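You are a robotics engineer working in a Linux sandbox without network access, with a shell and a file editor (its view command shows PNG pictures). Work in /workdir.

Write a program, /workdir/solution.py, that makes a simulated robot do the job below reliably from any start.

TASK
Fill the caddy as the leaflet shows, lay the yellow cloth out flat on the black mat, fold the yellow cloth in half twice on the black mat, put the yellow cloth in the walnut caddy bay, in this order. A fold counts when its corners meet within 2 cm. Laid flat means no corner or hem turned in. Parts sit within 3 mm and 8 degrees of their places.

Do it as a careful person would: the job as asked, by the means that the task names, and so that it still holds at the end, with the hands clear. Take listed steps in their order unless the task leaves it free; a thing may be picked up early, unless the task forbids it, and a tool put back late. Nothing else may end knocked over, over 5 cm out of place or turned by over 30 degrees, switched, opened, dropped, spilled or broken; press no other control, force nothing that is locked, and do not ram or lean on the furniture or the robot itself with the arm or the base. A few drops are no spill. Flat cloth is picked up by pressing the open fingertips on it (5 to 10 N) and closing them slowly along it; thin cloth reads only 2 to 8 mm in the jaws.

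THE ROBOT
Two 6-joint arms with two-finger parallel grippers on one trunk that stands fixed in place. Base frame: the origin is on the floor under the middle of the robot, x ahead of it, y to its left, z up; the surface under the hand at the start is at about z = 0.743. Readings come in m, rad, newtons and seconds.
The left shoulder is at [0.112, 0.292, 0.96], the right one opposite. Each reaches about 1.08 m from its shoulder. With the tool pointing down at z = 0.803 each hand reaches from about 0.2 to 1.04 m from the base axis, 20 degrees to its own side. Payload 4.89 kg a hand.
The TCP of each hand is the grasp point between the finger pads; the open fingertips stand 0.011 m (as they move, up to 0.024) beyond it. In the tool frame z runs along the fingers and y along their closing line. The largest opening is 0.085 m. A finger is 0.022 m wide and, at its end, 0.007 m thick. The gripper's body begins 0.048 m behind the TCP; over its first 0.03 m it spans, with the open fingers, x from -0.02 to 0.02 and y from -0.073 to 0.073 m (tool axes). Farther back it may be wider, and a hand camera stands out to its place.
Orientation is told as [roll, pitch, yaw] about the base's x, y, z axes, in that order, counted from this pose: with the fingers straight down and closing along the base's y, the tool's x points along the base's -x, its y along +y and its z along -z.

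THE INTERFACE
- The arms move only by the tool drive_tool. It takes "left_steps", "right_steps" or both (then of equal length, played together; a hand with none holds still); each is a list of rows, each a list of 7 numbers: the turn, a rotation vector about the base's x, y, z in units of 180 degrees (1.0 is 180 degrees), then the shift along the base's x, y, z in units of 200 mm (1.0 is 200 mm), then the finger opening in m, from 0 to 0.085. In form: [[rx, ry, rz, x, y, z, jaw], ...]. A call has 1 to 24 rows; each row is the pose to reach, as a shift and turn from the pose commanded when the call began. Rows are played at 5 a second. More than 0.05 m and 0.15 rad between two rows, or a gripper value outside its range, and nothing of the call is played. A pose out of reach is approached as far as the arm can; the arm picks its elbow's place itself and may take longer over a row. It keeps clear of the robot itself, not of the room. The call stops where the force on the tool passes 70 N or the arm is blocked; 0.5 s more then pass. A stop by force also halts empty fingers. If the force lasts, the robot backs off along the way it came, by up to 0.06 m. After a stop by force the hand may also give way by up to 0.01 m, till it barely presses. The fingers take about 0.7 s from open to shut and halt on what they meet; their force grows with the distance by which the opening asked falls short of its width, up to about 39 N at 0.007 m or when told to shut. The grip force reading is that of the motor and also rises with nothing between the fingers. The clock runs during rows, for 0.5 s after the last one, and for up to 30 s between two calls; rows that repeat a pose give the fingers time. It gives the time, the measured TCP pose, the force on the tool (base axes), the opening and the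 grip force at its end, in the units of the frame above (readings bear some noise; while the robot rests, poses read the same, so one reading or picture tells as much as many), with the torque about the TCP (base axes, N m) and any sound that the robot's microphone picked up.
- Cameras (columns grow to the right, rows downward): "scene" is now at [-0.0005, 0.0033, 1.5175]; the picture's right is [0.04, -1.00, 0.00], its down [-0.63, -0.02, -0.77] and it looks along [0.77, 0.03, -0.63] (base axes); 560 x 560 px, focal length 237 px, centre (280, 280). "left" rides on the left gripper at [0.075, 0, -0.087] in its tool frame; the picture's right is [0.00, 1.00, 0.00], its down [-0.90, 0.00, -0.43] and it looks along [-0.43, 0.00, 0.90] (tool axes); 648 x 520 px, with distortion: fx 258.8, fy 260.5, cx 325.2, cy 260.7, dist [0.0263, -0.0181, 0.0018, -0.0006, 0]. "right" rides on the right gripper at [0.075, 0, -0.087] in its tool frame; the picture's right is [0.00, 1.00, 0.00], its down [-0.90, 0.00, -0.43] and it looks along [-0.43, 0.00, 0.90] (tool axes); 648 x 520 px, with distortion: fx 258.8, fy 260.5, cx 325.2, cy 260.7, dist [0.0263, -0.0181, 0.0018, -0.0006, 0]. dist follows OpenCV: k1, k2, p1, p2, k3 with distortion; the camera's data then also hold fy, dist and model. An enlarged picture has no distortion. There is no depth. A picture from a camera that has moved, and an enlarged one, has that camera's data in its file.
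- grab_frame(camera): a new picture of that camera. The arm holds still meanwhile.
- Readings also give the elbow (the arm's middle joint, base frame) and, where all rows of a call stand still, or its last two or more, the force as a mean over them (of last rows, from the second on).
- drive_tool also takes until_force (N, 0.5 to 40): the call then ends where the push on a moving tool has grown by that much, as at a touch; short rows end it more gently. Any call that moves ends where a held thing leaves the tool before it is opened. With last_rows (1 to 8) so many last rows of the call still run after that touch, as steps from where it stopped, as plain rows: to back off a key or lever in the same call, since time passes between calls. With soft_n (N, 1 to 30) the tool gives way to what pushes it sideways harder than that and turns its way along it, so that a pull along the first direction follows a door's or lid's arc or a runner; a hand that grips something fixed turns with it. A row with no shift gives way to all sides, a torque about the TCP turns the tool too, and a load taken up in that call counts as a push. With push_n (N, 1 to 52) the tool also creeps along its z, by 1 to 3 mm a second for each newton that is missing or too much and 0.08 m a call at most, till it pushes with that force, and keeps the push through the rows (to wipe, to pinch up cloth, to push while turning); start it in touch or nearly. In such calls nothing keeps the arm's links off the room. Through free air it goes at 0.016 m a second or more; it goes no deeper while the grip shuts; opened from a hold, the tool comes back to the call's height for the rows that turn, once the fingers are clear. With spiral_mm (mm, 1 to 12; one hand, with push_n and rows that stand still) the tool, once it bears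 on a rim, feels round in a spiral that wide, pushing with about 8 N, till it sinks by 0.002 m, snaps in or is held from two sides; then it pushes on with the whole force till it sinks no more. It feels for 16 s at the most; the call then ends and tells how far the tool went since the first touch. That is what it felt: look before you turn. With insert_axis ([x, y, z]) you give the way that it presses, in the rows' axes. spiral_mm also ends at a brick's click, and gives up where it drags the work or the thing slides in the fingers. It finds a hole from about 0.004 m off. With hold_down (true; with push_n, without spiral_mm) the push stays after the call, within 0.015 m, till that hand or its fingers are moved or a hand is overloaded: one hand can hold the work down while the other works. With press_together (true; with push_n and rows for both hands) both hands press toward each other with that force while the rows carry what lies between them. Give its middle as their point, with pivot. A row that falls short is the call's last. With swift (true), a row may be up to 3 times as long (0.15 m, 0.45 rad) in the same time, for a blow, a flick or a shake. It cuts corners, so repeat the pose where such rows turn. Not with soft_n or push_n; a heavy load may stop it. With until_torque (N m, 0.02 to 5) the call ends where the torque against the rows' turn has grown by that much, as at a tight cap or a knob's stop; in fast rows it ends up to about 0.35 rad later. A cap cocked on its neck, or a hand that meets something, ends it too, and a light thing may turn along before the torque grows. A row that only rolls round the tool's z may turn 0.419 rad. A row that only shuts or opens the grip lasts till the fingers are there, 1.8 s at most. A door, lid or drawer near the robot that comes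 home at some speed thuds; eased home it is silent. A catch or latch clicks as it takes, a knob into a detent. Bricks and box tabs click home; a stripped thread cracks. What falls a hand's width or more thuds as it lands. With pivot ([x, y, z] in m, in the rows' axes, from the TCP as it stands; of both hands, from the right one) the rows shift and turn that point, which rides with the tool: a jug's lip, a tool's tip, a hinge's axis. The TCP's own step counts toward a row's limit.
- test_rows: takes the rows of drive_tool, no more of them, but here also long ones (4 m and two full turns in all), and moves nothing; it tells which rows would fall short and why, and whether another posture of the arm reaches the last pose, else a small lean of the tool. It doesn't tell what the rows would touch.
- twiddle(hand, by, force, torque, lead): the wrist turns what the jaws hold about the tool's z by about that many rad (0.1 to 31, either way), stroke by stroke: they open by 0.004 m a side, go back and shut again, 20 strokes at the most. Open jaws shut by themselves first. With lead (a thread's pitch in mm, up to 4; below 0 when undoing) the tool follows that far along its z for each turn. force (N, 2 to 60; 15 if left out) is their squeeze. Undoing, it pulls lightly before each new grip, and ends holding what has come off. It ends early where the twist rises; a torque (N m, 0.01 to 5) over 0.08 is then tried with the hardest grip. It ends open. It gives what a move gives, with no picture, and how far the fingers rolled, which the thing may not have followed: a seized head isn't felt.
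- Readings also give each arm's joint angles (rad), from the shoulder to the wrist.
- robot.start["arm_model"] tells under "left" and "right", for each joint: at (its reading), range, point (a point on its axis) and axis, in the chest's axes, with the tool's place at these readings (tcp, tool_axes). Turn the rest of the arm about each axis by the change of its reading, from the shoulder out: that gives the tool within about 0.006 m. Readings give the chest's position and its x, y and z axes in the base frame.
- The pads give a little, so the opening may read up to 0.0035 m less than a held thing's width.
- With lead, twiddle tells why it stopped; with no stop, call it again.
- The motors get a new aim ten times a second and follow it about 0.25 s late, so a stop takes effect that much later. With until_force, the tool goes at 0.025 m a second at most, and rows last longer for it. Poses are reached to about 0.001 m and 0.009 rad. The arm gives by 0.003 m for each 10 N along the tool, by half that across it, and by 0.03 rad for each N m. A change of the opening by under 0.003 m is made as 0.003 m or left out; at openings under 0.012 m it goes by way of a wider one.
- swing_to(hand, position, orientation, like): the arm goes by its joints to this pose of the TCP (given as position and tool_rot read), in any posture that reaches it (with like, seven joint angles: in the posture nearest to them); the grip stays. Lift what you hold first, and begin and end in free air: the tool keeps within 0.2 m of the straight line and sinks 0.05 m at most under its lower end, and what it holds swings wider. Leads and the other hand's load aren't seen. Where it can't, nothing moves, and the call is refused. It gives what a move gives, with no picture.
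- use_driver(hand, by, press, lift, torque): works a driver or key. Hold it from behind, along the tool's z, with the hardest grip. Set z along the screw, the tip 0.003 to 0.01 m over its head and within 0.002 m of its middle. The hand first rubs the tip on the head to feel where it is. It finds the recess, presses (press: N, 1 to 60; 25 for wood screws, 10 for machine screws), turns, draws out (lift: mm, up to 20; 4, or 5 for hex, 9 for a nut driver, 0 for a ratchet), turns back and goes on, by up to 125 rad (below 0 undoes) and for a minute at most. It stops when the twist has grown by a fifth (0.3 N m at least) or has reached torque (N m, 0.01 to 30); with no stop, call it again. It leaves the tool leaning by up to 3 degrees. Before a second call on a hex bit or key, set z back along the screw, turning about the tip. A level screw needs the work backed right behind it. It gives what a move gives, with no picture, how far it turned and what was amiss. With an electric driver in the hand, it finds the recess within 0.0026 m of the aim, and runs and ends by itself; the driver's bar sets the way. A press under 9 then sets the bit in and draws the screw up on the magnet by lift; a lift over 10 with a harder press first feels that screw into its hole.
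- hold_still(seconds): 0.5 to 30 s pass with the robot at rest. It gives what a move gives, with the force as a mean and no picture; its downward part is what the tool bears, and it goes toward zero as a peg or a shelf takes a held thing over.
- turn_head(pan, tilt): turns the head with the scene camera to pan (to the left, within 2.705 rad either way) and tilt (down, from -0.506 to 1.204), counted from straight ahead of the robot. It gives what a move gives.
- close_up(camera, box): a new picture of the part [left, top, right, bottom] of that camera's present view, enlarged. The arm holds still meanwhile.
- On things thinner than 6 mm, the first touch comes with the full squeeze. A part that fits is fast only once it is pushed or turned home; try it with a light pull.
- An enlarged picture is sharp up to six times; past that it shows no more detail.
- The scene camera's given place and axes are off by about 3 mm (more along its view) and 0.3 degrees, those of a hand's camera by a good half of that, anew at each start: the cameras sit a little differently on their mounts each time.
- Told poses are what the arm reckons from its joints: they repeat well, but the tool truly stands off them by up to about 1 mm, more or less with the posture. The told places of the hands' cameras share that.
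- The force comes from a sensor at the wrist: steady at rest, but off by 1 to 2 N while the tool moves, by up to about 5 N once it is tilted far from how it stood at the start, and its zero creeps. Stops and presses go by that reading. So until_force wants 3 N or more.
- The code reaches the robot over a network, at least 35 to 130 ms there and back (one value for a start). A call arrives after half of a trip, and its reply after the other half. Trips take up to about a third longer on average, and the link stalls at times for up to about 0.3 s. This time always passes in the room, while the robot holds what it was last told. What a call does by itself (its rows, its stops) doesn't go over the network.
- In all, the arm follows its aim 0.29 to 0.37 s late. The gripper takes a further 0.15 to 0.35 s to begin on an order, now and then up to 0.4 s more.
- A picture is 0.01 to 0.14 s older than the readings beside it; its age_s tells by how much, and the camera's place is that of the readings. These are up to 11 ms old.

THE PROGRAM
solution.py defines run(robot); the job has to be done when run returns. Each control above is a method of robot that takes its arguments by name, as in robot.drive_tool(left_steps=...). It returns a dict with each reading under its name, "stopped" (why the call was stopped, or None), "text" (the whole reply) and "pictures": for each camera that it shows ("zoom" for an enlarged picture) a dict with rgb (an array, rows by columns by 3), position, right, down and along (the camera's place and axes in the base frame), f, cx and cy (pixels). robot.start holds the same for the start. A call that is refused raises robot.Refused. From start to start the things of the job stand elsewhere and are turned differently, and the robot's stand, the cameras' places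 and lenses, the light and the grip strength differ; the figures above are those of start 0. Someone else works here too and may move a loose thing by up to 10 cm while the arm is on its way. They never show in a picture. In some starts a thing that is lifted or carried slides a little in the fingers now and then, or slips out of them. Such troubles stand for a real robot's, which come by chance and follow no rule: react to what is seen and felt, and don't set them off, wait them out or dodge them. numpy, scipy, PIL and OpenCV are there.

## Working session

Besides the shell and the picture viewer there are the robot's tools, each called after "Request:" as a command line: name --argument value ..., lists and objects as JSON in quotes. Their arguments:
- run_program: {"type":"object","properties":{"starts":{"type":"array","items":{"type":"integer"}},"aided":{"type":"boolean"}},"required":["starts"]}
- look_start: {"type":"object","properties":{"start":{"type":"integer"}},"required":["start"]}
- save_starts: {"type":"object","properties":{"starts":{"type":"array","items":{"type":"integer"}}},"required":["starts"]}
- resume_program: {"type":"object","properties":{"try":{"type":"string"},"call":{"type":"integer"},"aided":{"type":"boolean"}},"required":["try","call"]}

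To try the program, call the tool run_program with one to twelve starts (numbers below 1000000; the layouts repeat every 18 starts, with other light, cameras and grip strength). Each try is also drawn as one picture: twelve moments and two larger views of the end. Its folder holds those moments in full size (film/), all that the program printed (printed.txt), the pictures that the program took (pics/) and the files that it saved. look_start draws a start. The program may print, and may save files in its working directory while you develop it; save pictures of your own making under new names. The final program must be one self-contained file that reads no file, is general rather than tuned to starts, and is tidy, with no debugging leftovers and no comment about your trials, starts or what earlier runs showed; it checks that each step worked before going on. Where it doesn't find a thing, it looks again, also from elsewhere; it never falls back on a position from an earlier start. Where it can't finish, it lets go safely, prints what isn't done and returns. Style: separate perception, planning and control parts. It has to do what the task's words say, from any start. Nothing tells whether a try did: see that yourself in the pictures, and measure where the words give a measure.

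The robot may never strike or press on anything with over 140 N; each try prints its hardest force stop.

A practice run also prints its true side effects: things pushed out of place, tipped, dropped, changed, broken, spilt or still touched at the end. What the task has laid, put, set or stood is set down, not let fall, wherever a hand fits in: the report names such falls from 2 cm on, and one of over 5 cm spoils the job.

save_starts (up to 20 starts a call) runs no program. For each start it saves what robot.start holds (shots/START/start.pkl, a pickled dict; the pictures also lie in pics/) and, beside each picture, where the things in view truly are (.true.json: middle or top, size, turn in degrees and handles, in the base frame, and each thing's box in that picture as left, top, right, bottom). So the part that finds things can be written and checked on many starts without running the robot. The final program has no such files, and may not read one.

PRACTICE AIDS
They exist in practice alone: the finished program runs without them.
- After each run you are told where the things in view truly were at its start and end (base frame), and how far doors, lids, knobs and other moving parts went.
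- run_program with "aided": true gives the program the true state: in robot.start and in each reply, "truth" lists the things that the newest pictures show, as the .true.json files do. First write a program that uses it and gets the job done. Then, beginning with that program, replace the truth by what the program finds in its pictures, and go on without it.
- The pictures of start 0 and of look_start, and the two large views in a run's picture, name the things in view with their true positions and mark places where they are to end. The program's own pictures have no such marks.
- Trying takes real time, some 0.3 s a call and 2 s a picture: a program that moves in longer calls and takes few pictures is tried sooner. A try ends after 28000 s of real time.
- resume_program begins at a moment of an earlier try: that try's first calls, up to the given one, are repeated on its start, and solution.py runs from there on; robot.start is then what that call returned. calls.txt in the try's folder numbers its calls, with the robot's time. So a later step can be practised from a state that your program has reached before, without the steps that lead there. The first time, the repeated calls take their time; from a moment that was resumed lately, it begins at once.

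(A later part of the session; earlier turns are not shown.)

```bash
cd /workdir && cat src/b4_cloth.py && cat stw.py && cat dev.py
```

```text
# =============================================================================
# Perception: the cloth
# =============================================================================

def cloth_mask(view, palest=-0.42):
    """Where a picture shows the yellow cloth, also where it is so bright that its red is clipped."""
    red, blue, _ = colours(view)
    yellow = (blue < palest) & (red > 0.03) & (red < 0.1 - 0.28 * blue) & (red < 0.33)
    glaring = (view.rgb[..., 0] > 238) & (blue < -0.33) & (red < 0.1)
    return cv2.morphologyEx((yellow | glaring).astype(np.uint8), cv2.MORPH_CLOSE, np.ones((5, 5), np.uint8))


def mottle(light, inside, finest):
    """The fine pattern of a picture at even contrast, in the part that counts."""
    def blur(image, sigma):
        return cv2.GaussianBlur(image * inside, (0, 0), sigma) / (cv2.GaussianBlur(inside, (0, 0), sigma) + 1e-4)

    detail = blur(light, finest) - blur(light, 3.5 * finest)
    return inside * detail / np.sqrt(blur(detail ** 2, 4.3 * finest) + 1e-5)


def weave(view):
    """The cloth's mottle, the part of the picture where it counts, and the cloth's mask."""
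    mask = cloth_mask(view) * (1 if view.hidden is None else 1 - view.hidden)
    inside = cv2.erode(mask, np.ones((5, 5), np.uint8)).astype(np.float32)
    return np.dstack([mottle(view.shades[..., :2].mean(2), inside, 0.85), inside, mask.astype(np.float32)])


def largest_patch(mask):
    count, labels, stats, _ = cv2.connectedComponentsWithStats(mask.astype(np.uint8))
    return labels == (1 + np.argmax(stats[1:, cv2.CC_STAT_AREA]) if count > 1 else -1)


def disc(radius):
    return cv2.getStructuringElement(cv2.MORPH_ELLIPSE, (2 * radius + 1,) * 2)


class Relief:
    """The cloth from above, matched between two pictures: where it lies, and how high above the ground."""

    def __init__(self, views, bench, centre, half):
        self.views, self.grid = views, Grid.around(centre, half, 0.0015)
        feet = self.grid.points(0.0)
        self.ground = ground_z(bench, feet[..., :2])
        levels = TABLE_Z + np.concatenate([np.arange(-0.001, 0.02, 0.001), np.arange(0.02, 0.075, 0.0018)])
        weaves = [weave(view) for view in views]
        scores = np.array([self._match(weaves, z) for z in levels])
        best = scores.max(0)
        sure = best > max(0.3, 0.55 * np.median(best[best > 0.3]) if best.max() > 0.3 else 0.0)
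        self.mask = largest_patch(ndimage.binary_fill_holes(cv2.morphologyEx(
            cv2.morphologyEx(sure.astype(np.uint8), cv2.MORPH_OPEN, disc(1)), cv2.MORPH_CLOSE, disc(4))))
        nearest = ndimage.distance_transform_edt(~sure, return_distances=False, return_indices=True)
        top = ndimage.median_filter(levels[scores.argmax(0)][tuple(nearest)], 5)
        self.top = ndimage.gaussian_filter(top, 2)
        self.height = np.where(self.mask, top - self.ground, 0.0).astype(np.float32)
        self.seen = np.all([view.shows(view.project(self.grid.points(MAT_Z)), 3) for view in views], axis=0)
        contours, _ = cv2.findContours(self.mask.astype(np.uint8), cv2.RETR_EXTERNAL, cv2.CHAIN_APPROX_NONE)
        self.outline = even_loop(self.grid.to_xy(contours[0][:, 0]), 0.002) if contours else np.zeros((0, 2))

    def _match(self, weaves, z):
        coarse = Grid(self.grid.low, self.grid.low + self.grid.step * (np.array(self.grid.shape) + 8), self.grid.step * 8)
        cells = np.float32(np.indices(self.grid.shape)[::-1].transpose(1, 2, 0) / 8)
        first, second = (sample(image, cv2.remap(np.float32(view.project(coarse.points(z))), cells, None, cv2.INTER_LINEAR))
                         for view, image in zip(self.views, weaves))
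        both = first[..., 1] * second[..., 1]
        sums = cv2.GaussianBlur(np.dstack([first[..., 0] * second[..., 0], first[..., 0] ** 2 * both, second[..., 0] ** 2 * both]),
                                (0, 0), 3.0)
        likeness = sums[..., 0] / np.sqrt(sums[..., 1] * sums[..., 2] + 0.001)
        return np.where(np.minimum(first[..., 2], second[..., 2]) > 0.5, likeness, -1.0).astype(np.float32)

    @property
    def share(self):
        """The area covered, as a share of the whole cloth's."""
        return float(self.mask.sum()) * (self.grid.step / CLOTH_SIDE) ** 2

    @property
    def is_cut_off(self):
        return bool(np.any(self.mask & ~ndimage.binary_erosion(self.seen, iterations=3)))

    @property
    def middle(self):
        return self.grid.to_xy(ndimage.center_of_mass(self.mask)[::-1])

    def at(self, image, xy):
        return sample(image.astype(np.float32), self.grid.to_pixels(xy))

    def surface(self, xy):
        return self.at(self.top, xy)

    def heights(self, xy):
        """The cloth's heights at those of these places that it covers."""
        inside = self.at(self.mask, xy) > 0.99
        return self.at(self.height, xy)[inside] if inside.any() else np.zeros(1)


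def even_loop(points, step):
    """A closed line, smoothed and marked at even steps, running counterclockwise."""
    points = ndimage.gaussian_filter1d(points, 1.2, axis=0, mode="wrap")
    points = points if cv2.contourArea(np.float32(points), oriented=True) > 0 else points[::-1]
    loop = np.vstack([points, points[:1]])
    marks = np.concatenate([[0.0], np.cumsum(np.linalg.norm(np.diff(loop, axis=0), axis=1))])
    return np.column_stack([np.interp(np.arange(0, marks[-1], step), marks, column) for column in loop.T])


@dataclass
class Corner:
    """A point that sticks out of the cloth's outline, its two edges, and how unlike a free flat corner it is."""
    tip: np.ndarray
    edges: np.ndarray
    angle: float
    height: float
    flaw: float

    @property
    def inward(self):
        return unit(self.edges.sum(0))


def find_corners(relief):
    """The corners of the cloth's outline, the cleanest first."""
    outline, reach = relief.outline, 22
    if len(outline) < 4 * reach:
        return []
    sharpness = sum(np.sum((np.roll(outline, k, 0) + np.roll(outline, -k, 0) - 2 * outline) * inward_normals(outline), 1) / k
                    for k in (5, 10, 18))
    corners = []
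    for index in np.flatnonzero((sharpness == ndimage.maximum_filter1d(sharpness, 21, mode="wrap")) & (sharpness > 0.003)):
        tip = outline[index]
        sides = [outline[(index + way * np.arange(3, reach)) % len(outline)] for way in (1, -1)]
        edges = np.array([unit(side[-6:].mean(0) - side[:3].mean(0)) for side in sides])
        crooked = max(np.abs((side - side.mean(0)) @ across(edge)).max() for side, edge in zip(sides, edges))
        angle = (bearing(edges[1]) - bearing(edges[0])) % (2 * np.pi)
        steps = np.arange(0.003, 0.045, 0.003)
        wedge = tip + np.array([a * edges[0] + b * edges[1] for a in steps for b in steps if a + b < 0.055])
        if angle > 2.6 or relief.at(relief.seen, tip + np.array([heading(a) * 0.012 for a in range(6)])).min() < 0.5:
            continue
        heights = relief.heights(wedge)
        height = float(np.percentile(heights, 80))
        blunt = max(np.abs((tip - side.mean(0)) @ across(edge)) for side, edge in zip(sides, edges))
        flaw = abs(angle - np.pi / 2) / 0.4 + crooked / 0.004 + blunt / 0.006 + max(0.0, height - 0.003) / 0.006
        corners.append(Corner(tip, edges, float(angle), height, float(flaw)))
    return sorted(corners, key=lambda corner: corner.flaw)


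def inward_normals(outline):
    tangents = np.roll(outline, -4, 0) - np.roll(outline, 4, 0)
    return tangents[:, ::-1] * (-1, 1) / np.maximum(np.linalg.norm(tangents, axis=1, keepdims=True), 1e-9)


@dataclass
class Hem:
    """A straight stretch of the cloth's outline, with the cloth on its left."""
    ends: np.ndarray
    share: float

    @property
    def length(self):
        return dist(*self.ends)

    @property
    def along(self):
        return unit(self.ends[1] - self.ends[0])

    @property
    def inward(self):
        return across(self.along)


def find_hems(relief, shortest=0.19):
    """The long straight stretches that bound the cloth."""
    outline = relief.outline
    depths = outline @ heading(np.radians(np.arange(360)))
    weights = np.exp(-((depths.max(0) - depths) / 0.005) ** 2)
    support = weights.sum(0)
    hems = []
    for index in np.flatnonzero((support == ndimage.maximum_filter1d(support, 51, mode="wrap")) & (support > 25)):
        along = heading(np.radians(index + 90))
        near = outline[depths[:, index] > depths[:, index].max() - 0.009]
        line = np.average(outline, axis=0, weights=weights[:, index])
        stations = (near - line) @ along
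        if np.ptp(stations) > shortest:
            hems.append(Hem(line + np.outer([stations.min(), stations.max()], along), len(near) * 0.002 / np.ptp(stations)))
    return hems


@dataclass
class Square:
    """Where the cloth would lie if it were flat, the points of it nearest the four corners, and its gaps by side."""
    pose: Pose
    tips: np.ndarray
    gaps: np.ndarray

    @property
    def corners(self):
        return self.pose.to_base(corners_of((0, 0), (CLOTH_SIDE, CLOTH_SIDE), 0.0))[:, :2]

    def outward(self, side):
        return heading(bearing(self.pose.axes[:, 0]) + (side - 1) * np.pi / 2)


def fit_square(relief, doubt):
    """The square of the cloth's size that holds its outline and touches it along the greatest length.

    The edge that faces along the plane vector doubt counts for less.
    """
    outline = relief.outline
    weights = 1 - 0.6 * np.maximum(-inward_normals(outline) @ doubt, 0)
    rough = np.radians(cv2.minAreaRect(np.float32(outline))[2])
    fits = []
    for angle in rough + np.radians(np.arange(-12, 12.1, 0.5)):
        score, centre = 0.0, np.zeros(2)
        for axis in (heading(angle), heading(angle + np.pi / 2)):
            places = outline @ axis
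            middles = (places.min() + places.max()) / 2 + np.arange(-0.07, 0.07, 0.0005)
            beyond = np.abs(places - middles[:, None]) - CLOTH_SIDE / 2
            scores = np.sum(weights * np.exp(-(beyond / 0.003) ** 2) - 3 * (beyond > 0.005), axis=1)
            score, centre = score + scores.max(), centre + axis * middles[scores.argmax()]
        fits.append((score, level_pose(*centre, wrap(angle, np.pi / 2))))
    pose = max(fits, key=lambda fit: fit[0])[1]
    corners = pose.to_base(corners_of((0, 0), (CLOTH_SIDE, CLOTH_SIDE), 0.0))[:, :2]
    sides = np.linspace(corners, np.roll(corners, -1, 0), 41, axis=1)
    tips = outline[np.argmax(outline @ (corners - pose.p[:2]).T, axis=0)]
    return Square(pose, tips, spatial.cKDTree(outline).query(sides)[0])


def is_flat(square, relief):
    return relief.share > 0.99 and square.gaps[:, 0].max() < 0.008 and square.gaps.max() < 0.013


def is_on_mat(points, mat, overhang=0.002):
    return bool(np.all(np.abs(mat.to_local(np.insert(points, 2, 0.0, axis=1))[:, :2]) < MAT_SIDE / 2 + overhang))


def is_in_bay(points, caddy):
    return bool(np.all(np.abs(caddy.to_local(np.insert(points, 2, 0.0, axis=1))[:, :2] - BAY_CENTRE) < np.array(BAY_SIZE) / 2 + 0.012))


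def corner_near(view, frame, expected, height=0.001):
    """The outline's corner near a point of a frame, from its two edges, which run along the axes this high over the mat."""
    mask, signs, corner = cloth_mask(view, palest=-0.25).astype(np.float32), np.sign(expected), []
    for axis in range(2):
        depths, insets = np.meshgrid(np.arange(-0.04, 0.04, 0.00025), np.linspace(0.01, 0.04, 9))
        points = expected + signs * np.dstack([depths, -insets])[..., ::1 - 2 * axis]
        covered = sample(mask, view.project(frame.to_base(np.insert(points, 2, MAT_Z + height, axis=2))))
        corner.append(expected[axis] + signs[axis] * (np.median(covered.sum(1)) * 0.00025 - 0.04))
    return np.array(corner)


def flat_corners(relief, square):
    """The exact corners of the flat cloth, counterclockwise."""
    local = [np.mean([corner_near(view, square.pose, expected) for view in relief.views], axis=0)
             for expected in corners_of((0, 0), (CLOTH_SIDE, CLOTH_SIDE), 0.0)[:, :2]]
    return square.pose.to_base(np.insert(local, 2, 0.0, axis=1))[:, :2]


def weave_map(views, frame, centre, half, surface):
    """The cloth's mottle round a point of a frame, at a millimetre a pixel; surface gives the cloth's z at any places."""
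    points = frame.to_base(Grid.around(centre, half, 0.001).points(0.0))
    points[..., 2] = surface(points[..., :2])
    maps = []
    for view in views:
        pixels = view.project(points)
        inside = cv2.erode(np.float32(sample(np.float32(cloth_mask(view, palest=-0.25)), pixels) > 0.9), np.ones((3, 3)))
        light = cv2.GaussianBlur(view.shades[..., :2].mean(2), (0, 0), 0.35 * dist(pixels[0, 0], pixels[0, 1]))
        maps.append(mottle(sample(light, pixels), inside, 0.7))
    total = np.sum(maps, axis=0)
    return np.float32(total / np.sqrt(np.sum(total ** 2) / (np.count_nonzero(total) + 1) + 1e-6))


@dataclass
class Pattern:
    """The relief of the flat cloth, its corners and the way it faces: by their mottle the corners are known again."""
    relief: Relief
    corners: np.ndarray
    yaw: float = 0.0

    def turned(self, angle):
        return replace(self, yaw=self.yaw + angle)

    def corner_near(self, views, frame, expected, surface):
        """The corner of the topmost layer near a point of a frame, with whose axes it runs; or None.

        A square at the corner is matched together with a strip along either edge, since a wrinkle may cross the other.
        """
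        signs = np.sign(expected)
        seen = weave_map(views, frame, expected - 0.045 * signs, 0.08, surface)
        corner = self.corners[np.argmax(self.corners @ turn_z(self.yaw)[:2, :2] @ signs)]
        patches = [weave_map(self.relief.views, level_pose(*corner, self.yaw + skew), -0.045 * signs, 0.04, self.relief.surface)
                   for skew in np.linspace(-0.25, 0.25, 17)]
        depths = np.abs(Grid.around(-0.045 * signs, 0.04, 0.001).points(0.0)[..., :2])
        square, *strips = (np.all(depths < size, axis=2) for size in ((0.035, 0.035), (0.029, 0.075), (0.075, 0.029)))
        weights = [np.float32(square / square.sum() + strip / strip.sum()) / 2 for strip in strips]
        scores = np.max([cv2.matchTemplate(seen, patch * weight, cv2.TM_CCORR) for patch in patches for weight in weights], axis=0)
        note('match', score=round(float(scores.max()), 2))
        return expected + np.argwhere(scores == scores.max())[0] * 0.001 - 0.04 if scores.max() > 0.33 else None


@dataclass
class Stack:
    """The box round the folded cloth and the share of it that is covered.

    The open corners lie toward +x and +y of the box, spread so far apart; opposite, the creases meet in the apex.
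    """
    pose: Pose
    size: np.ndarray
    fill: float
    spread: float
    apex: np.ndarray

    @property
    def corners(self):
        return self.pose.to_base(corners_of((0, 0), self.size, 0.0))[:, :2]

    @property
    def is_a_quarter(self):
        return bool(np.all(np.abs(self.size - CLOTH_SIDE / 2) < 0.016)) and self.fill > 0.9
< truncated lines 319-386 >
...3)[1:],0,0)
    g.play({RIGHT:[(g.aim[RIGHT],jaw*s) for s in shares]},push_n=7)
    trace(g,w,'pinch')
    c=w.bench.caddy; bay=c.to_base([*BAY_CENTRE,0])[:2]; e=heading(bearing(c.axes[:,0])-np.pi/4); y2=yaw+wrap(bearing(-e)-bearing(d))
    log('>> yaws',yaw,y2)
    over=lambda *st:{RIGHT:[tips_at(bay+s*e,z,tool_axes(y2)) for s,z in st]}
    run_steps(g,w,[Step({RIGHT:[tips_at(spot+d*s,z,tool_axes(yaw)) for s,z in ((0,0.01),(0.02,0.07),(0.08,0.16),(0.13,0.24))]},speed=0.12,settle=1,holding=(RIGHT,)),
      Step(over((-0.17,0.24)),speed=0.15,settle=2,holding=(RIGHT,)),
      Step(over((-0.14,0.19),(-0.06,0.125),(0.02,0.07),(0.065,0.035),(0.085,0.008)),speed=0.1,settle=1,holding=(RIGHT,)),
      Step({},{RIGHT:0.05},settle=4)],every=False)
    g.move(over((0.085,0.05))); g.set_jaws([RIGHT],0.0,3)
    for s in pats:
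        g.move(over((s,0.04),(s,0.025))); g.move(over((s,0.003)),until_force=4,speed=0.025); log('>> pat',g.force(RIGHT),fingertips(g.pose(RIGHT))[2]-BAY_Z); g.move(over((s,0.04))); trace(g,w,'pat')
    g.move(over((0.085,0.12)))
def resume_stack(robot):
    g=begin(robot); w=cloth_world(g); log('>>',time.strftime('%X'))
    stack,pat=pickle.load(open('/workdir/pics/stack0.pkl','rb'))
    r=scan(g,w,RIGHT,stack.pose.p[:2],half=0.15,distance=0.36); stack=measure_stack(r,pat); trace(g,w,'start',False)
    return g,w,stack,int(os.path.basename(os.getcwd())[:3])

def drawing_in(grip, yaw, caddy):
    bay, final = caddy.to_base([*BAY_CENTRE, 0.0])[:2], bearing(caddy.axes[:, 0])
    away, side = heading(yaw - np.pi / 2), heading(final + np.pi / 2)
    def over_bay(*stages):
        return {RIGHT: [tips_at(bay + y * side, z, tool_axes(final)) for y, z in stages]}
    start = [tips_at(grip + shift * away, z, tool_axes(yaw)) for shift, z in ((0.002, 0.012), (0.03, 0.02))]
    return [Step({RIGHT: start + over_bay((0.21, 0.02), (0.15, 0.062))[RIGHT]}, speed=0.07, settle=1, holding=(RIGHT,)),
            Step(over_bay((0.08, 0.062), (0.04, 0.04), (0.0, 0.025), (-0.052, 0.018)), speed=0.07, settle=1, holding=(RIGHT,)),
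            Step(over_bay((-0.068, 0.018)), {RIGHT: 0.032}, 0.03, 1),
            Step(over_bay((-0.068, 0.12)))]
def resume_stack(robot):
    g=begin(robot); w=cloth_world(g); log('>>',time.strftime('%X'))
    stack,pat=pickle.load(open('/workdir/pics/stack0.pkl','rb'))
    r=scan(g,w,RIGHT,stack.pose.p[:2],half=0.15,distance=0.36); stack=measure_stack(r,pat,0); trace(g,w,'start',False)
    return g,w,stack,int(os.path.basename(os.getcwd())[:3])
def scooping(lift=0.04):
    sideways=tool_axes(0.0,(0.0,0.7)); leaned=tool_axes(-2.0,(0.6,-0.4)); tuft=np.array([0.011,0.011])
    entry,grip=np.array([0.055,0.0]),np.array([0.074,0.022])
    return [Step({LEFT:[tips_at(tuft+(0.006,0.0),lift,leaned)]},speed=0.08,holding=(LEFT,)),
        Step({RIGHT:[scoop_at(entry-(0,0.09),0.12,sideways,0.04),scoop_at(entry-(0.0,0.025),0.03,sideways,0.04)]},{RIGHT:0.04},speed=0.2,settle=1,holding=(LEFT,)),
        Step({RIGHT:[scoop_at(entry-(0.0,0.008),SCOOP_GAP+0.001,sideways,0.04),scoop_at(entry+(0.0,0.022),SCOOP_GAP,sideways,0.04)]},speed=0.05,settle=1),
        Step({LEFT:[tips_at(tuft,0.019,leaned)],RIGHT:[scoop_at(grip,SCOOP_GAP,sideways,0.04)]},speed=0.05,settle=1),
        Step({RIGHT:[tips_at(grip,0.012,sideways)]},{RIGHT:0.0},settle=2,holding=(RIGHT,)),
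        Step({},{LEFT:0.03},settle=3),
        Step({LEFT:[tips_at(tuft-(0.03,0.0),0.06,leaned)]},holding=(RIGHT,))]
def drawing_flat(start,caddy):
    sideways=tool_axes(0.0,(0.0,0.58)); F=caddy@level_pose(*BAY_CENTRE,0.0); F=Pose(at_height(F.p,0),F.axes)
    ov=lambda *st:[F@tips_at((0.0,y),z,sideways) for y,z in st]
    first=start.shifted(np.array([0,-0.03,0.008]))
    return [Step({RIGHT:[first]+ov((0.26,0.03),(0.2,0.062),(0.15,0.062))},speed=0.07,settle=1,holding=(RIGHT,)),
      Step({RIGHT:ov((0.08,0.062),(0.04,0.04),(0.0,0.025),(-0.04,0.016))},speed=0.07,settle=1,holding=(RIGHT,)),
      Step({RIGHT:[F@scoop_at(np.array([0,-0.04]),0.006,sideways,0.025)]},{RIGHT:0.025},0.03,2),
      Step({RIGHT:[F@scoop_at(np.array([0,y]),z,sideways,0.025) for y,z in ((-0.066,0.007),(-0.085,0.04),(-0.085,0.1))]},speed=0.06)]
def scoop_variant(g,w,stack,lift=0.04):
    F=level_pose(*stack.apex,bearing(stack.pose.axes[:,0])); d=heading(bearing(stack.pose.axes[:,0])+np.pi/4)
    pin=Pinch(stack.apex+0.016*d,across(d),d,MAT_Z,0.01,0.0,0.068)
    h=Hold(LEFT,pin,fingertip_pose(g.arm[LEFT],pin.spot,MAT_Z,bearing(-d),pin.jaw),0,0)
    step_aside(g,RIGHT); pinch_up(g,[h]); trace(g,w,'pinch %.1f'%(g.width(LEFT)*1000))
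    S=placed(scooping(lift),F,g.arm); g.jaw[RIGHT]=0.04
    for i,s in enumerate(S):
        ok=run_script(g,[s])
        if i in(2,4,6) or not ok: trace(g,w,'c%d%s'%(i,'' if ok else '!'))
    step_aside(g,LEFT)
    run_steps(g,w,drawing_flat(g.aim[RIGHT],w.bench.caddy))
def plough2(g,stack,dx,rise,maxtilt,jaw,gap,force=8,n=13):
    inward,yaw=stack.pose.axes[:2,1],bearing(stack.pose.axes[:,0])
    pin=stack.pose.p[:2]+inward*(jaw-gap-stack.size[1]/2)+dx*heading(yaw)
    def at(j):
        th=min(maxtilt,np.arcsin(min(1,rise/(j+0.007)))); ax=tool_axes(yaw,inward*th)
        return Pose(at_height(pin-inward*j/2*np.cos(th),MAT_Z+(j/2+0.007)*np.sin(th))-ax[:,2]*fingertip_reach(jaw),ax)
    pose=at(jaw)
    g.move({RIGHT:[pose.raised(0.03),pose.raised(0.004)]},jaw=jaw)
    shares=(0,0,0,0,0,*np.linspace(0,1,n),1,1)
    g.play({RIGHT:[(at(jaw*(1-s)).raised(0.004),jaw*(1-s)) for s in shares]},push_n=force)
    log('>> plough',dx,rise,maxtilt,jaw,gap,'w',g.width(RIGHT),g.force(RIGHT),g.reading['right_moment'])
def undo(g,w,jaw):
    g.move({RIGHT:g.aim[RIGHT].raised(0.004)}); trace(g,w,'held')
    g.move({RIGHT:g.aim[RIGHT].shifted(np.array([0,-0.016,0.004]))},jaw=0.03,speed=0.03,settle=1); g.move({RIGHT:g.aim[RIGHT].raised(0.04)}); trace(g,w,'free',False)
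"""dev harness: loads src/*.py into one namespace and wraps the robot with logging"""
import glob, time, pickle, os, sys, json
import numpy as np
from PIL import Image
for _f in sorted(glob.glob('/workdir/src/*.py')):
    exec(compile(open(_f).read(), _f, 'exec'), globals())
np.set_printoptions(precision=4, suppress=True, linewidth=200)
_LOG=None; T0=time.time(); CAP=[0]
def log(*a):
    global _LOG
    if _LOG is None: _LOG=open('log.txt','a')
    print(*a,file=_LOG,flush=True)
class Spy:
    def __init__(s,robot,start=None):
        s.r=robot; s.Refused=robot.Refused; s.start=robot.start; s.truth=robot.start.get('truth'); s.n=0; s.things={}
        s.note(robot.start)
        if 'arm_model' not in s.start or len(s.start['pictures'])<3:
            st=dict(robot.hold_still(seconds=0.5)); st['arm_model']=pickle.load(open('/workdir/shots/0/start.pkl','rb'))['arm_model']
            st['pictures']={}
            for c in ('scene','left','right'):
                r=robot.grab_frame(camera=c); st['pictures'][c]=r['pictures'][c]; s.note(r)
            s.start=st
    def note(s,r):
        if r.get('truth'):
            s.truth=r['truth']
            for t in s.truth: s.things[t['name']]=t
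    def __getattr__(s,name):
        def f(**kw):
            if CAP[0] and time.time()-T0>CAP[0]*60: CAP[0]=0; raise Unfinished('wall cap')
            t=time.time(); r=getattr(s.r,name)(**kw); s.n+=1; s.note(r)
            m=f"#{s.n} {name} real {time.time()-t:.1f} t={r.get('time')}"
            m+=' '+str({k:v for k,v in kw.items() if 'steps' not in k})
            for h in ('left','right'):
                if (h+'_steps' in kw or name=='hold_still') and name!='test_rows':
                    m+=f" | {h} n={len(kw.get(h+'_steps',[]))} {r[h+'_position']} {r[h+'_tool_rot']} w={r[h+'_width']} g={r[h+'_grasp_force']} F={r[h+'_wrist_force']}"
            if r.get('stopped'): m+=' STOP '+r['stopped'][:90]
            extra=[k for k in r if k not in KNOWN and not k.startswith(('left','right','chest')) and 'times;' not in k]
            if extra and name!='test_rows': m+=' EXTRA '+str({k:r[k] for k in extra})
            if name=='test_rows': m+=' '+r['text'][:300]
            log(m); return r
        return f
KNOWN={'stopped','text','time','head pan, tilt','truth','pictures','taken'}
_N=[0]
def save(img,tag=''):
    img=np.ascontiguousarray(img).copy()
    if tag: cv2.putText(img,tag,(5,img.shape[0]-8),0,0.6,(0,255,255),1)
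    Image.fromarray(img).save(f'v{_N[0]:03d}.png'); _N[0]+=1
def load_view(png):
    d=json.load(open(png[:-4]+'.json')); d['rgb']=np.array(Image.open(png).convert('RGB')); return View(d,os.path.basename(png)[4:-4])
def log_sightings(s,b): pickle.dump((s,b),open('sight.pkl','wb'))
def draw_pieces(v,pose,pieces,img=None,col=(255,0,0)):
    img=v.rgb.copy() if img is None else img
    for p in pieces:
        h=cv2.convexHull(np.clip(v.project(pose.to_base(p)),-4000,4000).astype(np.float32)); cv2.polylines(img,[np.round(h*8).astype(np.int32)],True,col,1,cv2.LINE_AA,3)
    return img
NAMES={'table oil bottle':OIL,'wood soap bottle':SOAP,'touch up pen':PEN,'cork block':CORK,'wax tin':TIN,'wax applicator':APPLICATOR,'filler stick':STICK,'pen holder':HOLDER}
BENCH=[None]; LOOK=[True]; SPY=[None]; _K=[0]
def nearest_true(kind,p):
    c=[t for t in (SPY[0].truth or []) if NAMES.get(t['name']) is kind]
    return min(c,key=lambda t:dist(t['centre'],p)) if c else None
def vs_truth(th):
    t=nearest_true(th.kind,th.middle)
    if t is None: return 'no truth'
    return f"true-est {((t['centre']-th.middle)*1000).round(1)} tilt {t.get('tilt')} yaw {t.get('yaw')} (est {np.degrees(bearing(th.pose.axes[:,0])):.0f})"
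def note(tag,**k):
    aided=SPY[0] is not None and SPY[0].truth is not None
    cl=SPY[0].things.get('yellow cloth') if aided else None
    if 'dump' in k: pickle.dump(k.pop('dump'),open(f'd{_K[0]:03d}_{tag}.pkl','wb'))
    if 'picture' in k: save(cv2.resize(k.pop('picture').rgb,(420,420),interpolation=cv2.INTER_AREA),tag); k['@']=SPY[0].n
    if tag=='look':
        if k['on']: save(cv2.resize(k['rig_'].zoom('scene',k['box']).rgb,(420,420),interpolation=cv2.INTER_AREA),k['what'])
    elif tag=='keep':
        v=k['rig_'].zoom('scene',k['box']); cl=SPY[0].things.get('yellow cloth')
        pickle.dump((v,k['frame'],cl),open(f"k{_N[0]:03d}_{k['what']}.pkl",'wb'))
        if k['what']!='flat': save(cv2.resize(v.rgb,(420,420),interpolation=cv2.INTER_AREA),k['what'])
        else: _N[0]+=1
    elif 'relief' in k:
        r=k.pop('relief'); C=k.pop('corners',()); P=k.pop('pinches',()); PR=k.pop('presses',None) or {}
        pickle.dump((r.views,r.grid.low+r.grid.step*r.grid.shape[0]/2,r.grid.step*r.grid.shape[0]/2,BENCH[0],cl),open(f'n{_K[0]:03d}_{tag}.pkl','wb'))
        a,b=relief_image(r,C,cl,P,f"{_K[0]} {tag} {r.share:.2f}",presses=PR.values())
        Image.fromarray(a).save(f'v{_N[0]:03d}.png'); Image.fromarray(b).save(f'h{_N[0]:03d}.png'); _N[0]+=1
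        log('>>',_K[0],tag,round(r.share,2),[round(c.flaw,1) for c in C[:4]],k,brief() if tag in ('folded','stowed','smoothed') else '','@',SPY[0].n); _K[0]+=1
    elif 'look' in k:
        rig=k.pop('look'); c=(rig.pose(LEFT).p+rig.pose(RIGHT).p)/2-0.15*UP
        if LOOK[0]: save(cv2.resize(rig.zoom('scene',c+0.22*np.array([[0,1,1],[0,-1,-1]])).rgb,(420,420),interpolation=cv2.INTER_AREA),f"{tag} {k.get('span',0):.3f}")
        log('>>',tag,k)
    elif 'views' in k:
        pickle.dump((k,SPY[0].truth),open(f'n{_K[0]:03d}_{tag}.pkl','wb'))
        v=k['views'][min(3,len(k['views'])-1)]; o=v.rgb.copy()
        for f in k.get('found',[]):
            draw_pieces(v,f.pose,pieces_of(f.kind),o); log('>>',_K[0],tag,f.kind.name,'TUMBLED' if f.tumbled else 'up' if f.upright else 'LYING',f.middle,round(f.gain),round(f.quality,2),round(f.share,2),vs_truth(f) if aided else '')
        for q in v.project(k['leftover']) if 'leftover' in k else []: cv2.circle(o,tuple(int(x) for x in np.clip(q,-9,999)),0,(255,0,255),-1)
        Image.fromarray(o).save(f'n{_K[0]:03d}_{tag}.jpg'); _K[0]+=1
    elif 'rig' in k:
        rig=k.pop('rig'); part=k.pop('part'); h=k['hand']
        th=Thing(part.kind,rig.pose(h)@k.pop('held')) if 'held' in k else part
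        if aided and tag!='picked':
            v=rig.zoom(h,th.points(),30); pickle.dump((v,th,rig.pose(h),rig.width(h),SPY[0].truth),open(f'n{_K[0]:03d}_{tag}.pkl','wb'))
            Image.fromarray(draw_pieces(v,th.pose,pieces_of(th.kind))).save(f'n{_K[0]:03d}_{tag}.jpg'); _K[0]+=1
        g=k.pop('goal',None)
        log('>>',_K[0]-1,tag,part.kind.name,k,'w',rig.width(h),vs_truth(th) if aided and tag!='picked' else '', ('goal '+vs_truth(Thing(part.kind,g))) if g and aided else '')
    elif 'view' in k:
        Image.fromarray(cv2.resize(k.pop('view').rgb,(420,340),interpolation=cv2.INTER_AREA)).save(f'c{_N[0]:03d}_{SPY[0].n}.png'); log('>>',tag,k,'@',SPY[0].n)
    else: log('>>',tag,k)
def begin(robot):
    SPY[0]=Spy(robot); return Rig(SPY[0])
def relief_image(r,corners=(),truth=None,pinches=(),tag='',px=420,presses=()):
    g=r.grid; P=g.points(0.0); P[...,2]=r.ground+r.height
    o=sample(r.views[0].rgb,r.views[0].project(P)).copy()
    hc=cv2.applyColorMap(np.clip(r.height/0.03*255,0,255).astype(np.uint8),cv2.COLORMAP_TURBO)[...,::-1]*r.mask[...,None]
    hc[~r.seen]=(60,60,60)
    out=[]
    for im in (o,hc):
        k=px/im.shape[0]; im=cv2.resize(np.ascontiguousarray(im[::-1,::-1]),(px,px),interpolation=cv2.INTER_LINEAR)
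        q=lambda xy:tuple(int(round(v)) for v in (np.array(g.shape[::-1])-0.5-g.to_pixels(xy))*k)
        if im is not None and len(out)==0:
            for c in corners:
                for e in c.edges: cv2.line(im,q(c.tip),q(c.tip+e*0.025),(0,255,0),1)
                cv2.putText(im,f'{c.flaw:.1f}',q(c.tip-c.inward*0.022+(-0.005,0.014)),0,0.42,(255,255,255),1)
            for p in pinches: cv2.line(im,q(p.spot-p.closing*p.jaw/2),q(p.spot+p.closing*p.jaw/2),(0,0,255),2)
            for p in presses: t=fingertips(p.pose); cv2.circle(im,q(t),7,(255,0,255),2); cv2.line(im,q(t),q(t+p.shift),(255,0,255),2)
            cv2.putText(im,tag,(4,px-6),0,0.9,(0,255,255),2)
        if truth is not None:
            for n,c in enumerate(truth['own_corners']): cv2.circle(im,q(c[:2]),4,(255,0,0),-1)
        out.append(im)
    return out

def cloth_world(rig):
    """quick start for cloth trials: calibrate, no parts; keeps the calibration for resumes"""
    key='/workdir/pics/cal_%s.pkl'%os.path.basename(os.getcwd()).split('start')[1]
    if rig.reading['time']>5 and os.path.exists(key): b,rig.errors,rig.gains=pickle.load(open(key,'rb'))
    else:
        b=set_up(rig); pickle.dump((b,rig.errors,rig.gains),open(key,'wb'))
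    for h in HANDS:
        if rig.reading[h+'_grasp_force']>10: rig.jaw[h]=0
    BENCH[0]=b; w=World(b)
    for hole in HOLES: w.seat(Thing(hole.kind,seats(hole,b.caddy)[0]),hole)
    return w
def brief():
    cl=SPY[0].things.get('yellow cloth')
    if not cl: return ''
    C=np.array(cl['own_corners']); m=at_height(BENCH[0].mat.p,MAT_Z)
    return 'spread %d: '%round(max(dist(a[:2],b[:2]) for a in C for b in C)*1000)+' '.join('%d,%d,%d'%tuple(np.round((c-m)*1000)) for c in C)
```

```bash
cd /workdir && cat src/c_control.py src/f_cloth.py
```

```text
# =============================================================================
# Control: moves, grips and pictures
# =============================================================================

ROW_TIME = 0.2
MAX_ROWS = 24
ARM_GAP = 0.008
GIVE = 0.0003  # how far the arm gives along the tool, in m for each N


class Rig:
    """The robot's controls in terms of absolute poses."""

    def __init__(self, robot):
        self.robot = robot
        self.reading = robot.start
        chest = np.array(self.reading["chest position"])
        self.arm = {hand: ArmModel(robot.start["arm_model"][hand], chest) for hand in HANDS}
        self.aim = {hand: self.pose(hand) for hand in HANDS}
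        self.jaw = {hand: min(self.width(hand), MAX_JAW) for hand in HANDS}
        self.lens = {camera: View(picture, camera) for camera, picture in robot.start["pictures"].items()}
        self.mount = {hand: self.pose(hand).inverse() @ self.lens[hand].pose for hand in HANDS}
        self.errors = {}
        self.gains = {camera: grey_gain(self.lens["scene"].rgb) for camera in self.lens}

    def pose(self, hand):
        axes = Rotation.from_euler("xyz", self.reading[hand + "_tool_rot"]).as_matrix() @ FINGERS_DOWN
        return Pose(np.array(self.reading[hand + "_position"], float), axes)

    def width(self, hand):
        return self.reading[hand + "_width"]

    def force(self, hand):
        return np.array(self.reading[hand + "_wrist_force"], float)

    def play(self, rows, least_gap=ARM_GAP, **options):
        """Plays {hand: [(pose, jaw), ...]}. Returns why it was stopped, or None."""
        if self.crowding(rows, least_gap):
            return "the arms would meet"
        first, count = 0, len(next(iter(rows.values())))
        while first < count:
            part = {hand: path[first:first + MAX_ROWS] for hand, path in rows.items()}
            empty = [hand for hand in HANDS if self.width(hand) < self.jaw[hand] + 0.0007]
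            steps = {hand + "_steps": [self._row(hand, *row) for row in path] for hand, path in part.items()}
            self.reading = self.robot.drive_tool(**steps, **options)
            stopped = self.reading["stopped"]
            short = False
            for hand, path in part.items():
                aim, self.jaw[hand] = path[-1]
                miss = dist(aim.p, self.pose(hand).p)
                short |= miss > 0.015 and "push_n" not in options
                self.aim[hand] = self.pose(hand) if stopped or miss > 0.004 else aim
                if "push_n" in options and not stopped:
                    self.aim[hand] = self.pose(hand).raised(-GIVE * self.force(hand)[2])
            let_go = re.search(r"row (\d+) \((\w+) hand\): the held thing left", stopped or "")
            if let_go and let_go[2] in empty:
                first += max(1, int(let_go[1]) - 1)
            elif stopped or short:
                return stopped or "the arm fell short"
            else:
                first += MAX_ROWS
        return None

    def gap(self, row):
        """The gap between the arms with the hands of {hand: (pose, jaw)} there and any other where it is."""
        return capsule_gap(*(self.arm[hand].capsules(*row.get(hand, (self.aim[hand], self.jaw[hand]))) for hand in HANDS))

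    def crowding(self, rows, least_gap):
        """Whether these rows bring the arms too near each other."""
        least = min(least_gap, self.gap({}) - 0.003)
        return any(self.gap(dict(zip(rows, row))) < least for row in zip(*rows.values()))

    def _row(self, hand, pose, jaw):
        origin = self.aim[hand]
        rotvec = Rotation.from_matrix(pose.axes @ origin.axes.T).as_rotvec()
        return [float(x) for x in (*rotvec / np.pi, *(pose.p - origin.p) / 0.2, np.clip(jaw, 0.0, MAX_JAW))]

    def rows_through(self, ways, speed, spin):
        """Rows that lead each hand through its poses; the hands pass their n-th poses together."""
        rows = {hand: [self.aim[hand]] for hand in ways}
        for stage in zip(*ways.values()):
            legs = [(self.arm[hand], rows[hand][-1], goal) for hand, goal in zip(ways, stage)]
            seconds = max(max(dist(a.p, b.p) / speed, arm.turning(a, b) / spin) for arm, a, b in legs)
            for hand, (arm, a, b) in zip(ways, legs):
                rows[hand] += arm.between(a, b, max(1, int(np.ceil(seconds / ROW_TIME - 1e-6))))
        return {hand: path[1:] for hand, path in rows.items()}

    def move(self, ways, jaw=None, speed=0.22, spin=0.65, settle=0, **options):
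        """Moves {hand: pose or list of poses}. Returns why it was stopped, or None."""
        ways = {hand: way if isinstance(way, list) else [way] for hand, way in ways.items()}
        rows = self.rows_through(ways, speed, spin)
        jaws = {hand: self.jaw[hand] if jaw is None else jaw for hand in ways}
        return self.play({hand: [(pose, jaws[hand]) for pose in path + path[-1:] * settle]
                          for hand, path in rows.items()}, **options)

    def perform(self, step):
        """Plays a step of a script. Returns why it was stopped, or None."""
        paths = self.rows_through(step.ways, step.speed, 0.65)
        shutting = any(jaw < self.jaw[hand] for hand, jaw in step.jaws.items())
        rows = {}
        for hand in step.ways | step.jaws:
            path = paths.get(hand, [self.aim[hand]] * len(next(iter(paths.values()), [])))
            path = self.arm[hand].between(self.aim[hand], path[-1], 4) if shutting else path
            jaw = step.jaws.get(hand, self.jaw[hand])
            jaws = np.linspace(max(jaw, self.jaw[hand]), jaw, len(path) + 1)[1:]
            rows[hand] = list(zip(path, jaws)) + [(path[-1] if path else self.aim[hand], jaw)] * step.settle
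        return self.play(rows, least_gap=0.001)

    def can_follow(self, stages):
        """Whether the robot finds these {hand: (pose, jaw)} in reach and clear of its own body."""
        picks = np.unique(np.linspace(0, len(stages) - 1, MAX_ROWS).round().astype(int))
        steps = {hand + "_steps": [self._row(hand, *stages[n][hand]) for n in picks] for hand in HANDS}
        return "fall short" not in self.robot.test_rows(**steps)["text"]

    def trim(self, hand, pose, tolerance=0.0004):
        """Takes out what is left between the measured pose and this one."""
        for _ in range(3):
            if dist(self.pose(hand).p, pose.p) < tolerance:
                break
            self.aim[hand] = self.pose(hand)
            self.move({hand: pose}, settle=1)

    def set_jaws(self, hands, jaw, rows=2):
        return self.play({hand: [(self.aim[hand], jaw)] * rows for hand in hands})

    def _view(self, picture, camera):
        view = View(picture, camera).corrected(self.errors)
        view.gain = self.gains[camera]
        if camera in HANDS:
            view.hidden = own_hand_mask(view, self.pose(camera), self.width(camera))
        return view

    def lens_at(self, camera, tool=None):
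        """The camera's whole view as it stands, or as it would with its hand at this pose."""
        lens = copy.copy(self.lens[camera])
        if camera in HANDS:
            lens.pose = (tool or self.pose(camera)) @ self.mount[camera]
        return lens.corrected(self.errors)

    def zoom(self, camera, points, margin=0.0):
        """An enlarged picture that holds these points of the base frame, as far as the camera sees them."""
        lens = self.lens_at(camera)
        pixels = np.clip(lens.project(points).reshape(-1, 2), 0, lens.size)
        half = np.max((np.ptp(pixels, axis=0) / 2 + margin) / lens.size).clip(1 / 12, 0.45) * lens.size
        centre = np.clip((pixels.min(0) + pixels.max(0)) / 2, half, lens.size - half)
        box = [int(n) for n in (*centre - half, *centre + half)]
        return self._view(self.robot.close_up(camera=camera, box=box)["pictures"]["zoom"], camera)

    def turn_head(self, pan, tilt):
        self.reading = self.robot.turn_head(pan=pan, tilt=tilt)
        self.lens["scene"] = View(self.robot.grab_frame(camera="scene")["pictures"]["scene"], "scene")


# =============================================================================
# The job, third stage: laying the cloth out flat
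# =============================================================================

STROKE_JAW, STROKE_FORCE = 0.008, 4


def gaze(rig, hand, spot, lean, distance):
    """The pose from which a hand's camera looks past its fingers at a spot on the mat."""
    axes = tool_axes(-OUTWARD[hand] * np.pi / 2, lean)
    eye = at_height(spot, MAT_Z) - distance * axes @ unit([-0.12, 0.0, 1.0])
    return Pose(eye - axes @ rig.mount[hand].p, axes)


def scan(rig, world, hand, spot, half=0.24, distance=0.46):
    """The relief of the cloth round a spot, from two pictures of a free hand's camera."""
    arm = rig.arm[hand]
    outward = heading(arm.azimuth(at_height(spot, MAT_Z)))
    for extra in np.arange(0.0, 0.9, 0.04):
        poses = [gaze(rig, hand, spot, outward * extra + (side * 0.13, 0.0), distance) for side in (1, -1)]
        if arm.reaches(*poses) and all(rig.gap({hand: (pose, MAX_JAW)}) > 0.03 for pose in poses):
            break
    views = []
    for pose in sorted(poses, key=lambda pose: dist(pose.p, rig.aim[hand].p)):
        rig.move({hand: [risen(rig, hand, TRAVEL_Z), pose]}, jaw=MAX_JAW, speed=0.24, spin=0.72, settle=2)
        views.append(rig.zoom(hand, corners_of(spot[:2], (1.7 * half, 1.7 * half), MAT_Z)))
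    return Relief(views, world.bench, spot, half)


def locate_cloth(rig, world):
    """The middle of the cloth as the scene camera sees it."""
    step_aside(rig, *HANDS)
    table = world.bench.mat.to_base(corners_of((0.1, 0.0), (0.7, 1.25), TABLE_Z))
    view = rig.zoom("scene", table)
    patch = largest_patch(cloth_mask(view) & silhouette(view, level_pose(0, 0, 0), [table], grow=15))
    if patch.sum() < 150:
        raise Unfinished("the cloth was not found")
    return view.on_plane(np.argwhere(patch)[:, ::-1], MAT_Z + 0.01).mean(0)[:2]


def has_cloth(rig, hand):
    return rig.jaw[hand] == 0 and rig.width(hand) > 0.0007


def run_script(rig, steps):
    """Plays steps one after the other. Returns whether none was stopped and the cloth stayed in the hands."""
    for step in steps:
        stopped = rig.perform(step)
        if stopped or not all(has_cloth(rig, hand) for hand in step.holding):
            note('script', step=[s is step for s in steps].index(True), stopped=stopped, w=[rig.width(h) for h in HANDS])
            return False
    return True


def pinch_up(rig, holds):
    """Presses the open fingertips on the cloth and closes them along it. Returns whether all these hands got it."""
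    ways = {}
    for hold in holds:
        hand, rig.jaw[hold.hand] = hold.hand, hold.pinch.jaw
        over = lifted_to(rig.arm[hand], hold.pose, TRAVEL_Z - 0.03)
        ways[hand] = [risen(rig, hand, TRAVEL_Z - 0.03), over, hold.pose.raised(hold.pinch.top + 0.02)]
    if rig.move(ways) or rig.move({hold.hand: hold.pose.raised(0.008) for hold in holds}, speed=0.06):
        return False
    shares = (1, 1, 1, 1, 1, *np.linspace(1, 0, 7)[1:], 0, 0)
    rig.play({hold.hand: [(rig.aim[hold.hand], hold.pinch.jaw * share) for share in shares] for hold in holds}, push_n=7)
    note('pinch', w=[(h.hand, rig.width(h.hand), round((rig.pose(h.hand).p[2] - h.pose.p[2]) * 1000, 1), round(h.pinch.flaw, 1)) for h in holds])
    rig.move({hold.hand: [rig.aim[hold.hand].raised(rise) for rise in (0.0025, 0.003, 0.0035, 0.03)] for hold in holds}, speed=0.1)
    return all(has_cloth(rig, hold.hand) for hold in holds)


def release(rig, world, *hands):
    """Lets the cloth go and draws these hands clear; cloth that hangs high is first lowered onto the mat."""
    high = {hand: rig.aim[hand] for hand in hands if has_cloth(rig, hand) and fingertips(rig.aim[hand])[2] > MAT_Z + 0.085}
    if high:
        shift = at_height(world.bench.mat.p, MAT_Z + 0.05) - np.mean([fingertips(pose) for pose in high.values()], axis=0)
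        rig.move({hand: [within_reach(rig.arm[hand], pose.shifted(shift * (1, 1, drop))) for drop in (0, 1)]
                  for hand, pose in high.items()}, speed=0.12)
    rig.set_jaws(hands, 0.03, rows=3)
    backed = {hand: rig.aim[hand].shifted(-0.035 * rig.aim[hand].axes[:, 2]) for hand in hands}
    rig.move({hand: [pose, lifted_to(rig.arm[hand], pose, pose.p[2] + 0.04)] for hand, pose in backed.items()}, speed=0.15)


def carry(rig, path, speed):
    """Leads both hands through a path of pose pairs. Returns whether they got there with the cloth."""
    return run_script(rig, [Step({hand: [poses[hand] for poses in path] for hand in HANDS}, speed=speed, holding=HANDS)])


def drag_out(rig, world, hold):
    """Lets the cloth hang from one hand and draws it out over the mat, toward that hand's side."""
    hand, mat, arm = hold.hand, world.bench.mat, rig.arm[hold.hand]
    tail, head = (mat.to_base([x, y * OUTWARD[hand], 0.0])[:2] for x, y in ((0.05, -0.15), (-0.1, 0.2)))
    yaw = bearing(tail - head) + hold.twist
    start = over_fingertips(arm, at_height(fingertips(rig.aim[hand]), MAT_Z + 0.3), yaw_and_lean(rig.aim[hand].axes)[0])
    path = [over_fingertips(arm, at_height(tail + share * (head - tail), MAT_Z + z), yaw)
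            for share, z in ((0.0, 0.42), (0.05, 0.38), (0.55, 0.19), (1.0, 0.07))]
    step_aside(rig, *(other for other in HANDS if other != hand))
    rig.move({hand: [start, path[0]]}, speed=0.22, settle=2)
    note('hanging', F=rig.force(hand).round().tolist(), w=rig.width(hand))
    if has_cloth(rig, hand):
        rig.move({hand: path[1:]}, speed=0.16)
    return tail + 0.3 * (head - tail)


def stretch(rig):
    """Draws the hands apart till the cloth between them is taut. Returns their span."""
    line = unit(rig.aim[LEFT].p - rig.aim[RIGHT].p) * (1, 1, 0)
    room_left = (CLOTH_SIDE * 1.42 - hands_span(rig)) / 2
    rig.move({hand: rig.aim[hand].shifted(line * OUTWARD[hand] * room_left) for hand in HANDS}, speed=0.025, until_force=3.5)
    return hands_span(rig)


def hands_span(rig):
    return dist(*(fingertips(rig.pose(hand)) for hand in HANDS))


def lay(rig, world, plan):
    """Lifts the cloth by two holds, stretches it if it is slack, and draws it down over the mat.

    Returns the span held; None where the cloth was not laid.
    """
    mat, arms = world.bench.mat, rig.arm
    if not carry(rig, raising_path(arms, rig.aim, mat.p, HANG_Z), speed=0.2):
        return None
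    span = hands_span(rig)
    if plan.slack:
        span = stretch(rig) - 0.014
        turned = pair_poses(arms, mat.p, np.pi / 2, span, HANG_Z, plan.yaws(span))
        if path_is_clear(arms, [rig.aim, turned], world.obstacles()) and not carry(rig, [turned], speed=0.22):
            return None
        span = stretch(rig) - 0.004
    steps = plan_laying(arms, rig.aim, plan, span, mat, world.obstacles())
    note('stretched', span=round(span, 3), w=[rig.width(h) for h in HANDS], way=plan.way, steps=bool(steps))
    return span if steps and all(has_cloth(rig, hand) for hand in HANDS) and run_script(rig, steps) else None


def stroke(rig, presses):
    """Presses the nearly shut fingertips lightly on something and draws it along."""
    ways = {hand: [risen(rig, hand, TRAVEL_Z - 0.03), lifted_to(rig.arm[hand], press.pose, TRAVEL_Z - 0.05),
                   press.pose.raised(press.top + 0.015)] for hand, press in presses.items()}
    touches = {hand: press.pose.raised(0.005) for hand, press in presses.items()}
    if not (rig.move(ways, jaw=STROKE_JAW) or rig.move(touches, speed=0.06)):
        count = int(max(np.linalg.norm(press.shift) for press in presses.values()) / 0.02) + 2
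        paths = [np.linspace(press.tautening, press.shift, count) for press in presses.values()]
        starts = {hand: rig.aim[hand].p for hand in presses}
        for goals in zip(*paths):
            if any(abs(rig.force(hand)[2] / STROKE_FORCE - 1) > 0.45 for hand in presses):
                rig.play({hand: [(rig.aim[hand], STROKE_JAW)] * 4 for hand in presses}, push_n=STROKE_FORCE)
            rig.move({hand: Pose(at_height(starts[hand] + goal, rig.aim[hand].p[2]), rig.aim[hand].axes)
                      for hand, goal in zip(presses, goals)}, speed=0.025, until_force=15)
            note('leg', F=('S' if rig.reading['stopped'] else '') + '/'.join('%d,%d' % (np.hypot(*rig.force(h)[:2]), rig.force(h)[2]) for h in presses))
    rig.move({hand: risen(rig, hand, MAT_Z + 0.12) for hand in presses})


def survey_cloth(rig, world, spot, hands=HANDS):
    """The cloth's relief, seen by the nearest of these hands: round a spot, or else wherever the cloth is found."""
    for _ in range(3):
        viewer = min(hands, key=lambda hand: dist(rig.arm[hand].base[:2], spot))
        step_aside(rig, *(hand for hand in hands if hand != viewer))
        relief = scan(rig, world, viewer, spot)
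        if relief.share < 0.03:
            spot = locate_cloth(rig, world)
        elif relief.is_cut_off and dist(relief.middle, spot) > 0.04:
            spot = relief.middle
        else:
            return relief
    raise Unfinished("the cloth could not be seen well")


def open_up(rig, world, relief, anchor, doubt):
    """One step from a heap toward an open cloth.

    Returns the hold that is kept, if any, where the cloth lies, and the way in which its edge last held faces.
    """
    free = [hand for hand in HANDS if anchor is None or hand != anchor.hand]
    anchor = anchor and replace(anchor, pose=rig.aim[anchor.hand], cost=0.0)
    plan, singles = plan_opening(rig.arm, relief, anchor, doubt, world.bench.mat, world.obstacles())
    chosen = [plan.holds[hand] for hand in free] if plan else [
        hold for hold in singles if rig.gap({hold.hand: (hold.pose, PINCH_JAW)}) > 0.015][:1]
    note(('pair' if plan.holds[LEFT].pinch.jaw == PINCH_JAW else 'hem') if plan else 'kite', relief=relief, pinches=[hold.pinch for hold in chosen], cost=plan and round(plan.cost, 1))
    step_aside(rig, *(hand for hand in free if hand not in [hold.hand for hold in chosen]))
    if not chosen or not pinch_up(rig, chosen):
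        release(rig, world, *(free if chosen else HANDS))
        tried = unit(np.mean([hold.pinch.spot for hold in chosen], axis=0) - relief.middle) if chosen else doubt
        return anchor if chosen else None, relief.middle, tried
    if plan:
        span = lay(rig, world, plan)
        chosen = sorted((hold for hold in plan.holds.values() if has_cloth(rig, hold.hand)), key=lambda hold: hold.pinch.flaw)
        if span or len(chosen) != 1:
            keep = chosen[0] if chosen and span and span > CLOTH_SIDE else None
            release(rig, world, *(hand for hand in HANDS if keep is None or hand != keep.hand))
            return keep, world.bench.mat.p[:2], np.array([plan.way, 0.0])
    elif anchor is not None:
        release(rig, world, anchor.hand)
    spot = drag_out(rig, world, chosen[0])
    return chosen[0] if has_cloth(rig, chosen[0].hand) else None, spot, np.zeros(2)


def spread_out(rig, world, rounds=50):
    """Lays the cloth out flat on the mat. Returns its pattern."""
    mat, obstacles = world.bench.mat, world.obstacles()
    anchor, spot, lack, doubt = None, locate_cloth(rig, world), np.inf, np.zeros(2)
    for _ in range(rounds):
        relief = survey_cloth(rig, world, spot, [hand for hand in HANDS if anchor is None or hand != anchor.hand])
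        presses = None
        if anchor is None and relief.share > 0.55:
            square = fit_square(relief, doubt)
            if is_flat(square, relief) and is_on_mat(square.corners, mat):
                note('flat', relief=relief, gaps=[int(g * 1000) for g in square.gaps.max(1)])
                return Pattern(relief, flat_corners(relief, square))
            if is_flat(square, relief):
                presses = plan_centring(rig.arm, relief, square, mat, obstacles)
            elif square.gaps.mean() < 0.9 * lack and square.gaps[:, 3:-3].max(1).min() < 0.012:
                presses = plan_stroke(rig.arm, relief, square, obstacles)
        if presses:
            note('stroke', relief=relief, gaps=[int(g * 1000) for g in square.gaps.max(1)], presses=presses)
            stroke(rig, presses)
            spot, lack = mat.p[:2], square.gaps.mean()
        else:
            anchor, spot, doubt = open_up(rig, world, relief, anchor, doubt)
            lack = np.inf
    raise Unfinished("the cloth could not be laid flat")
```

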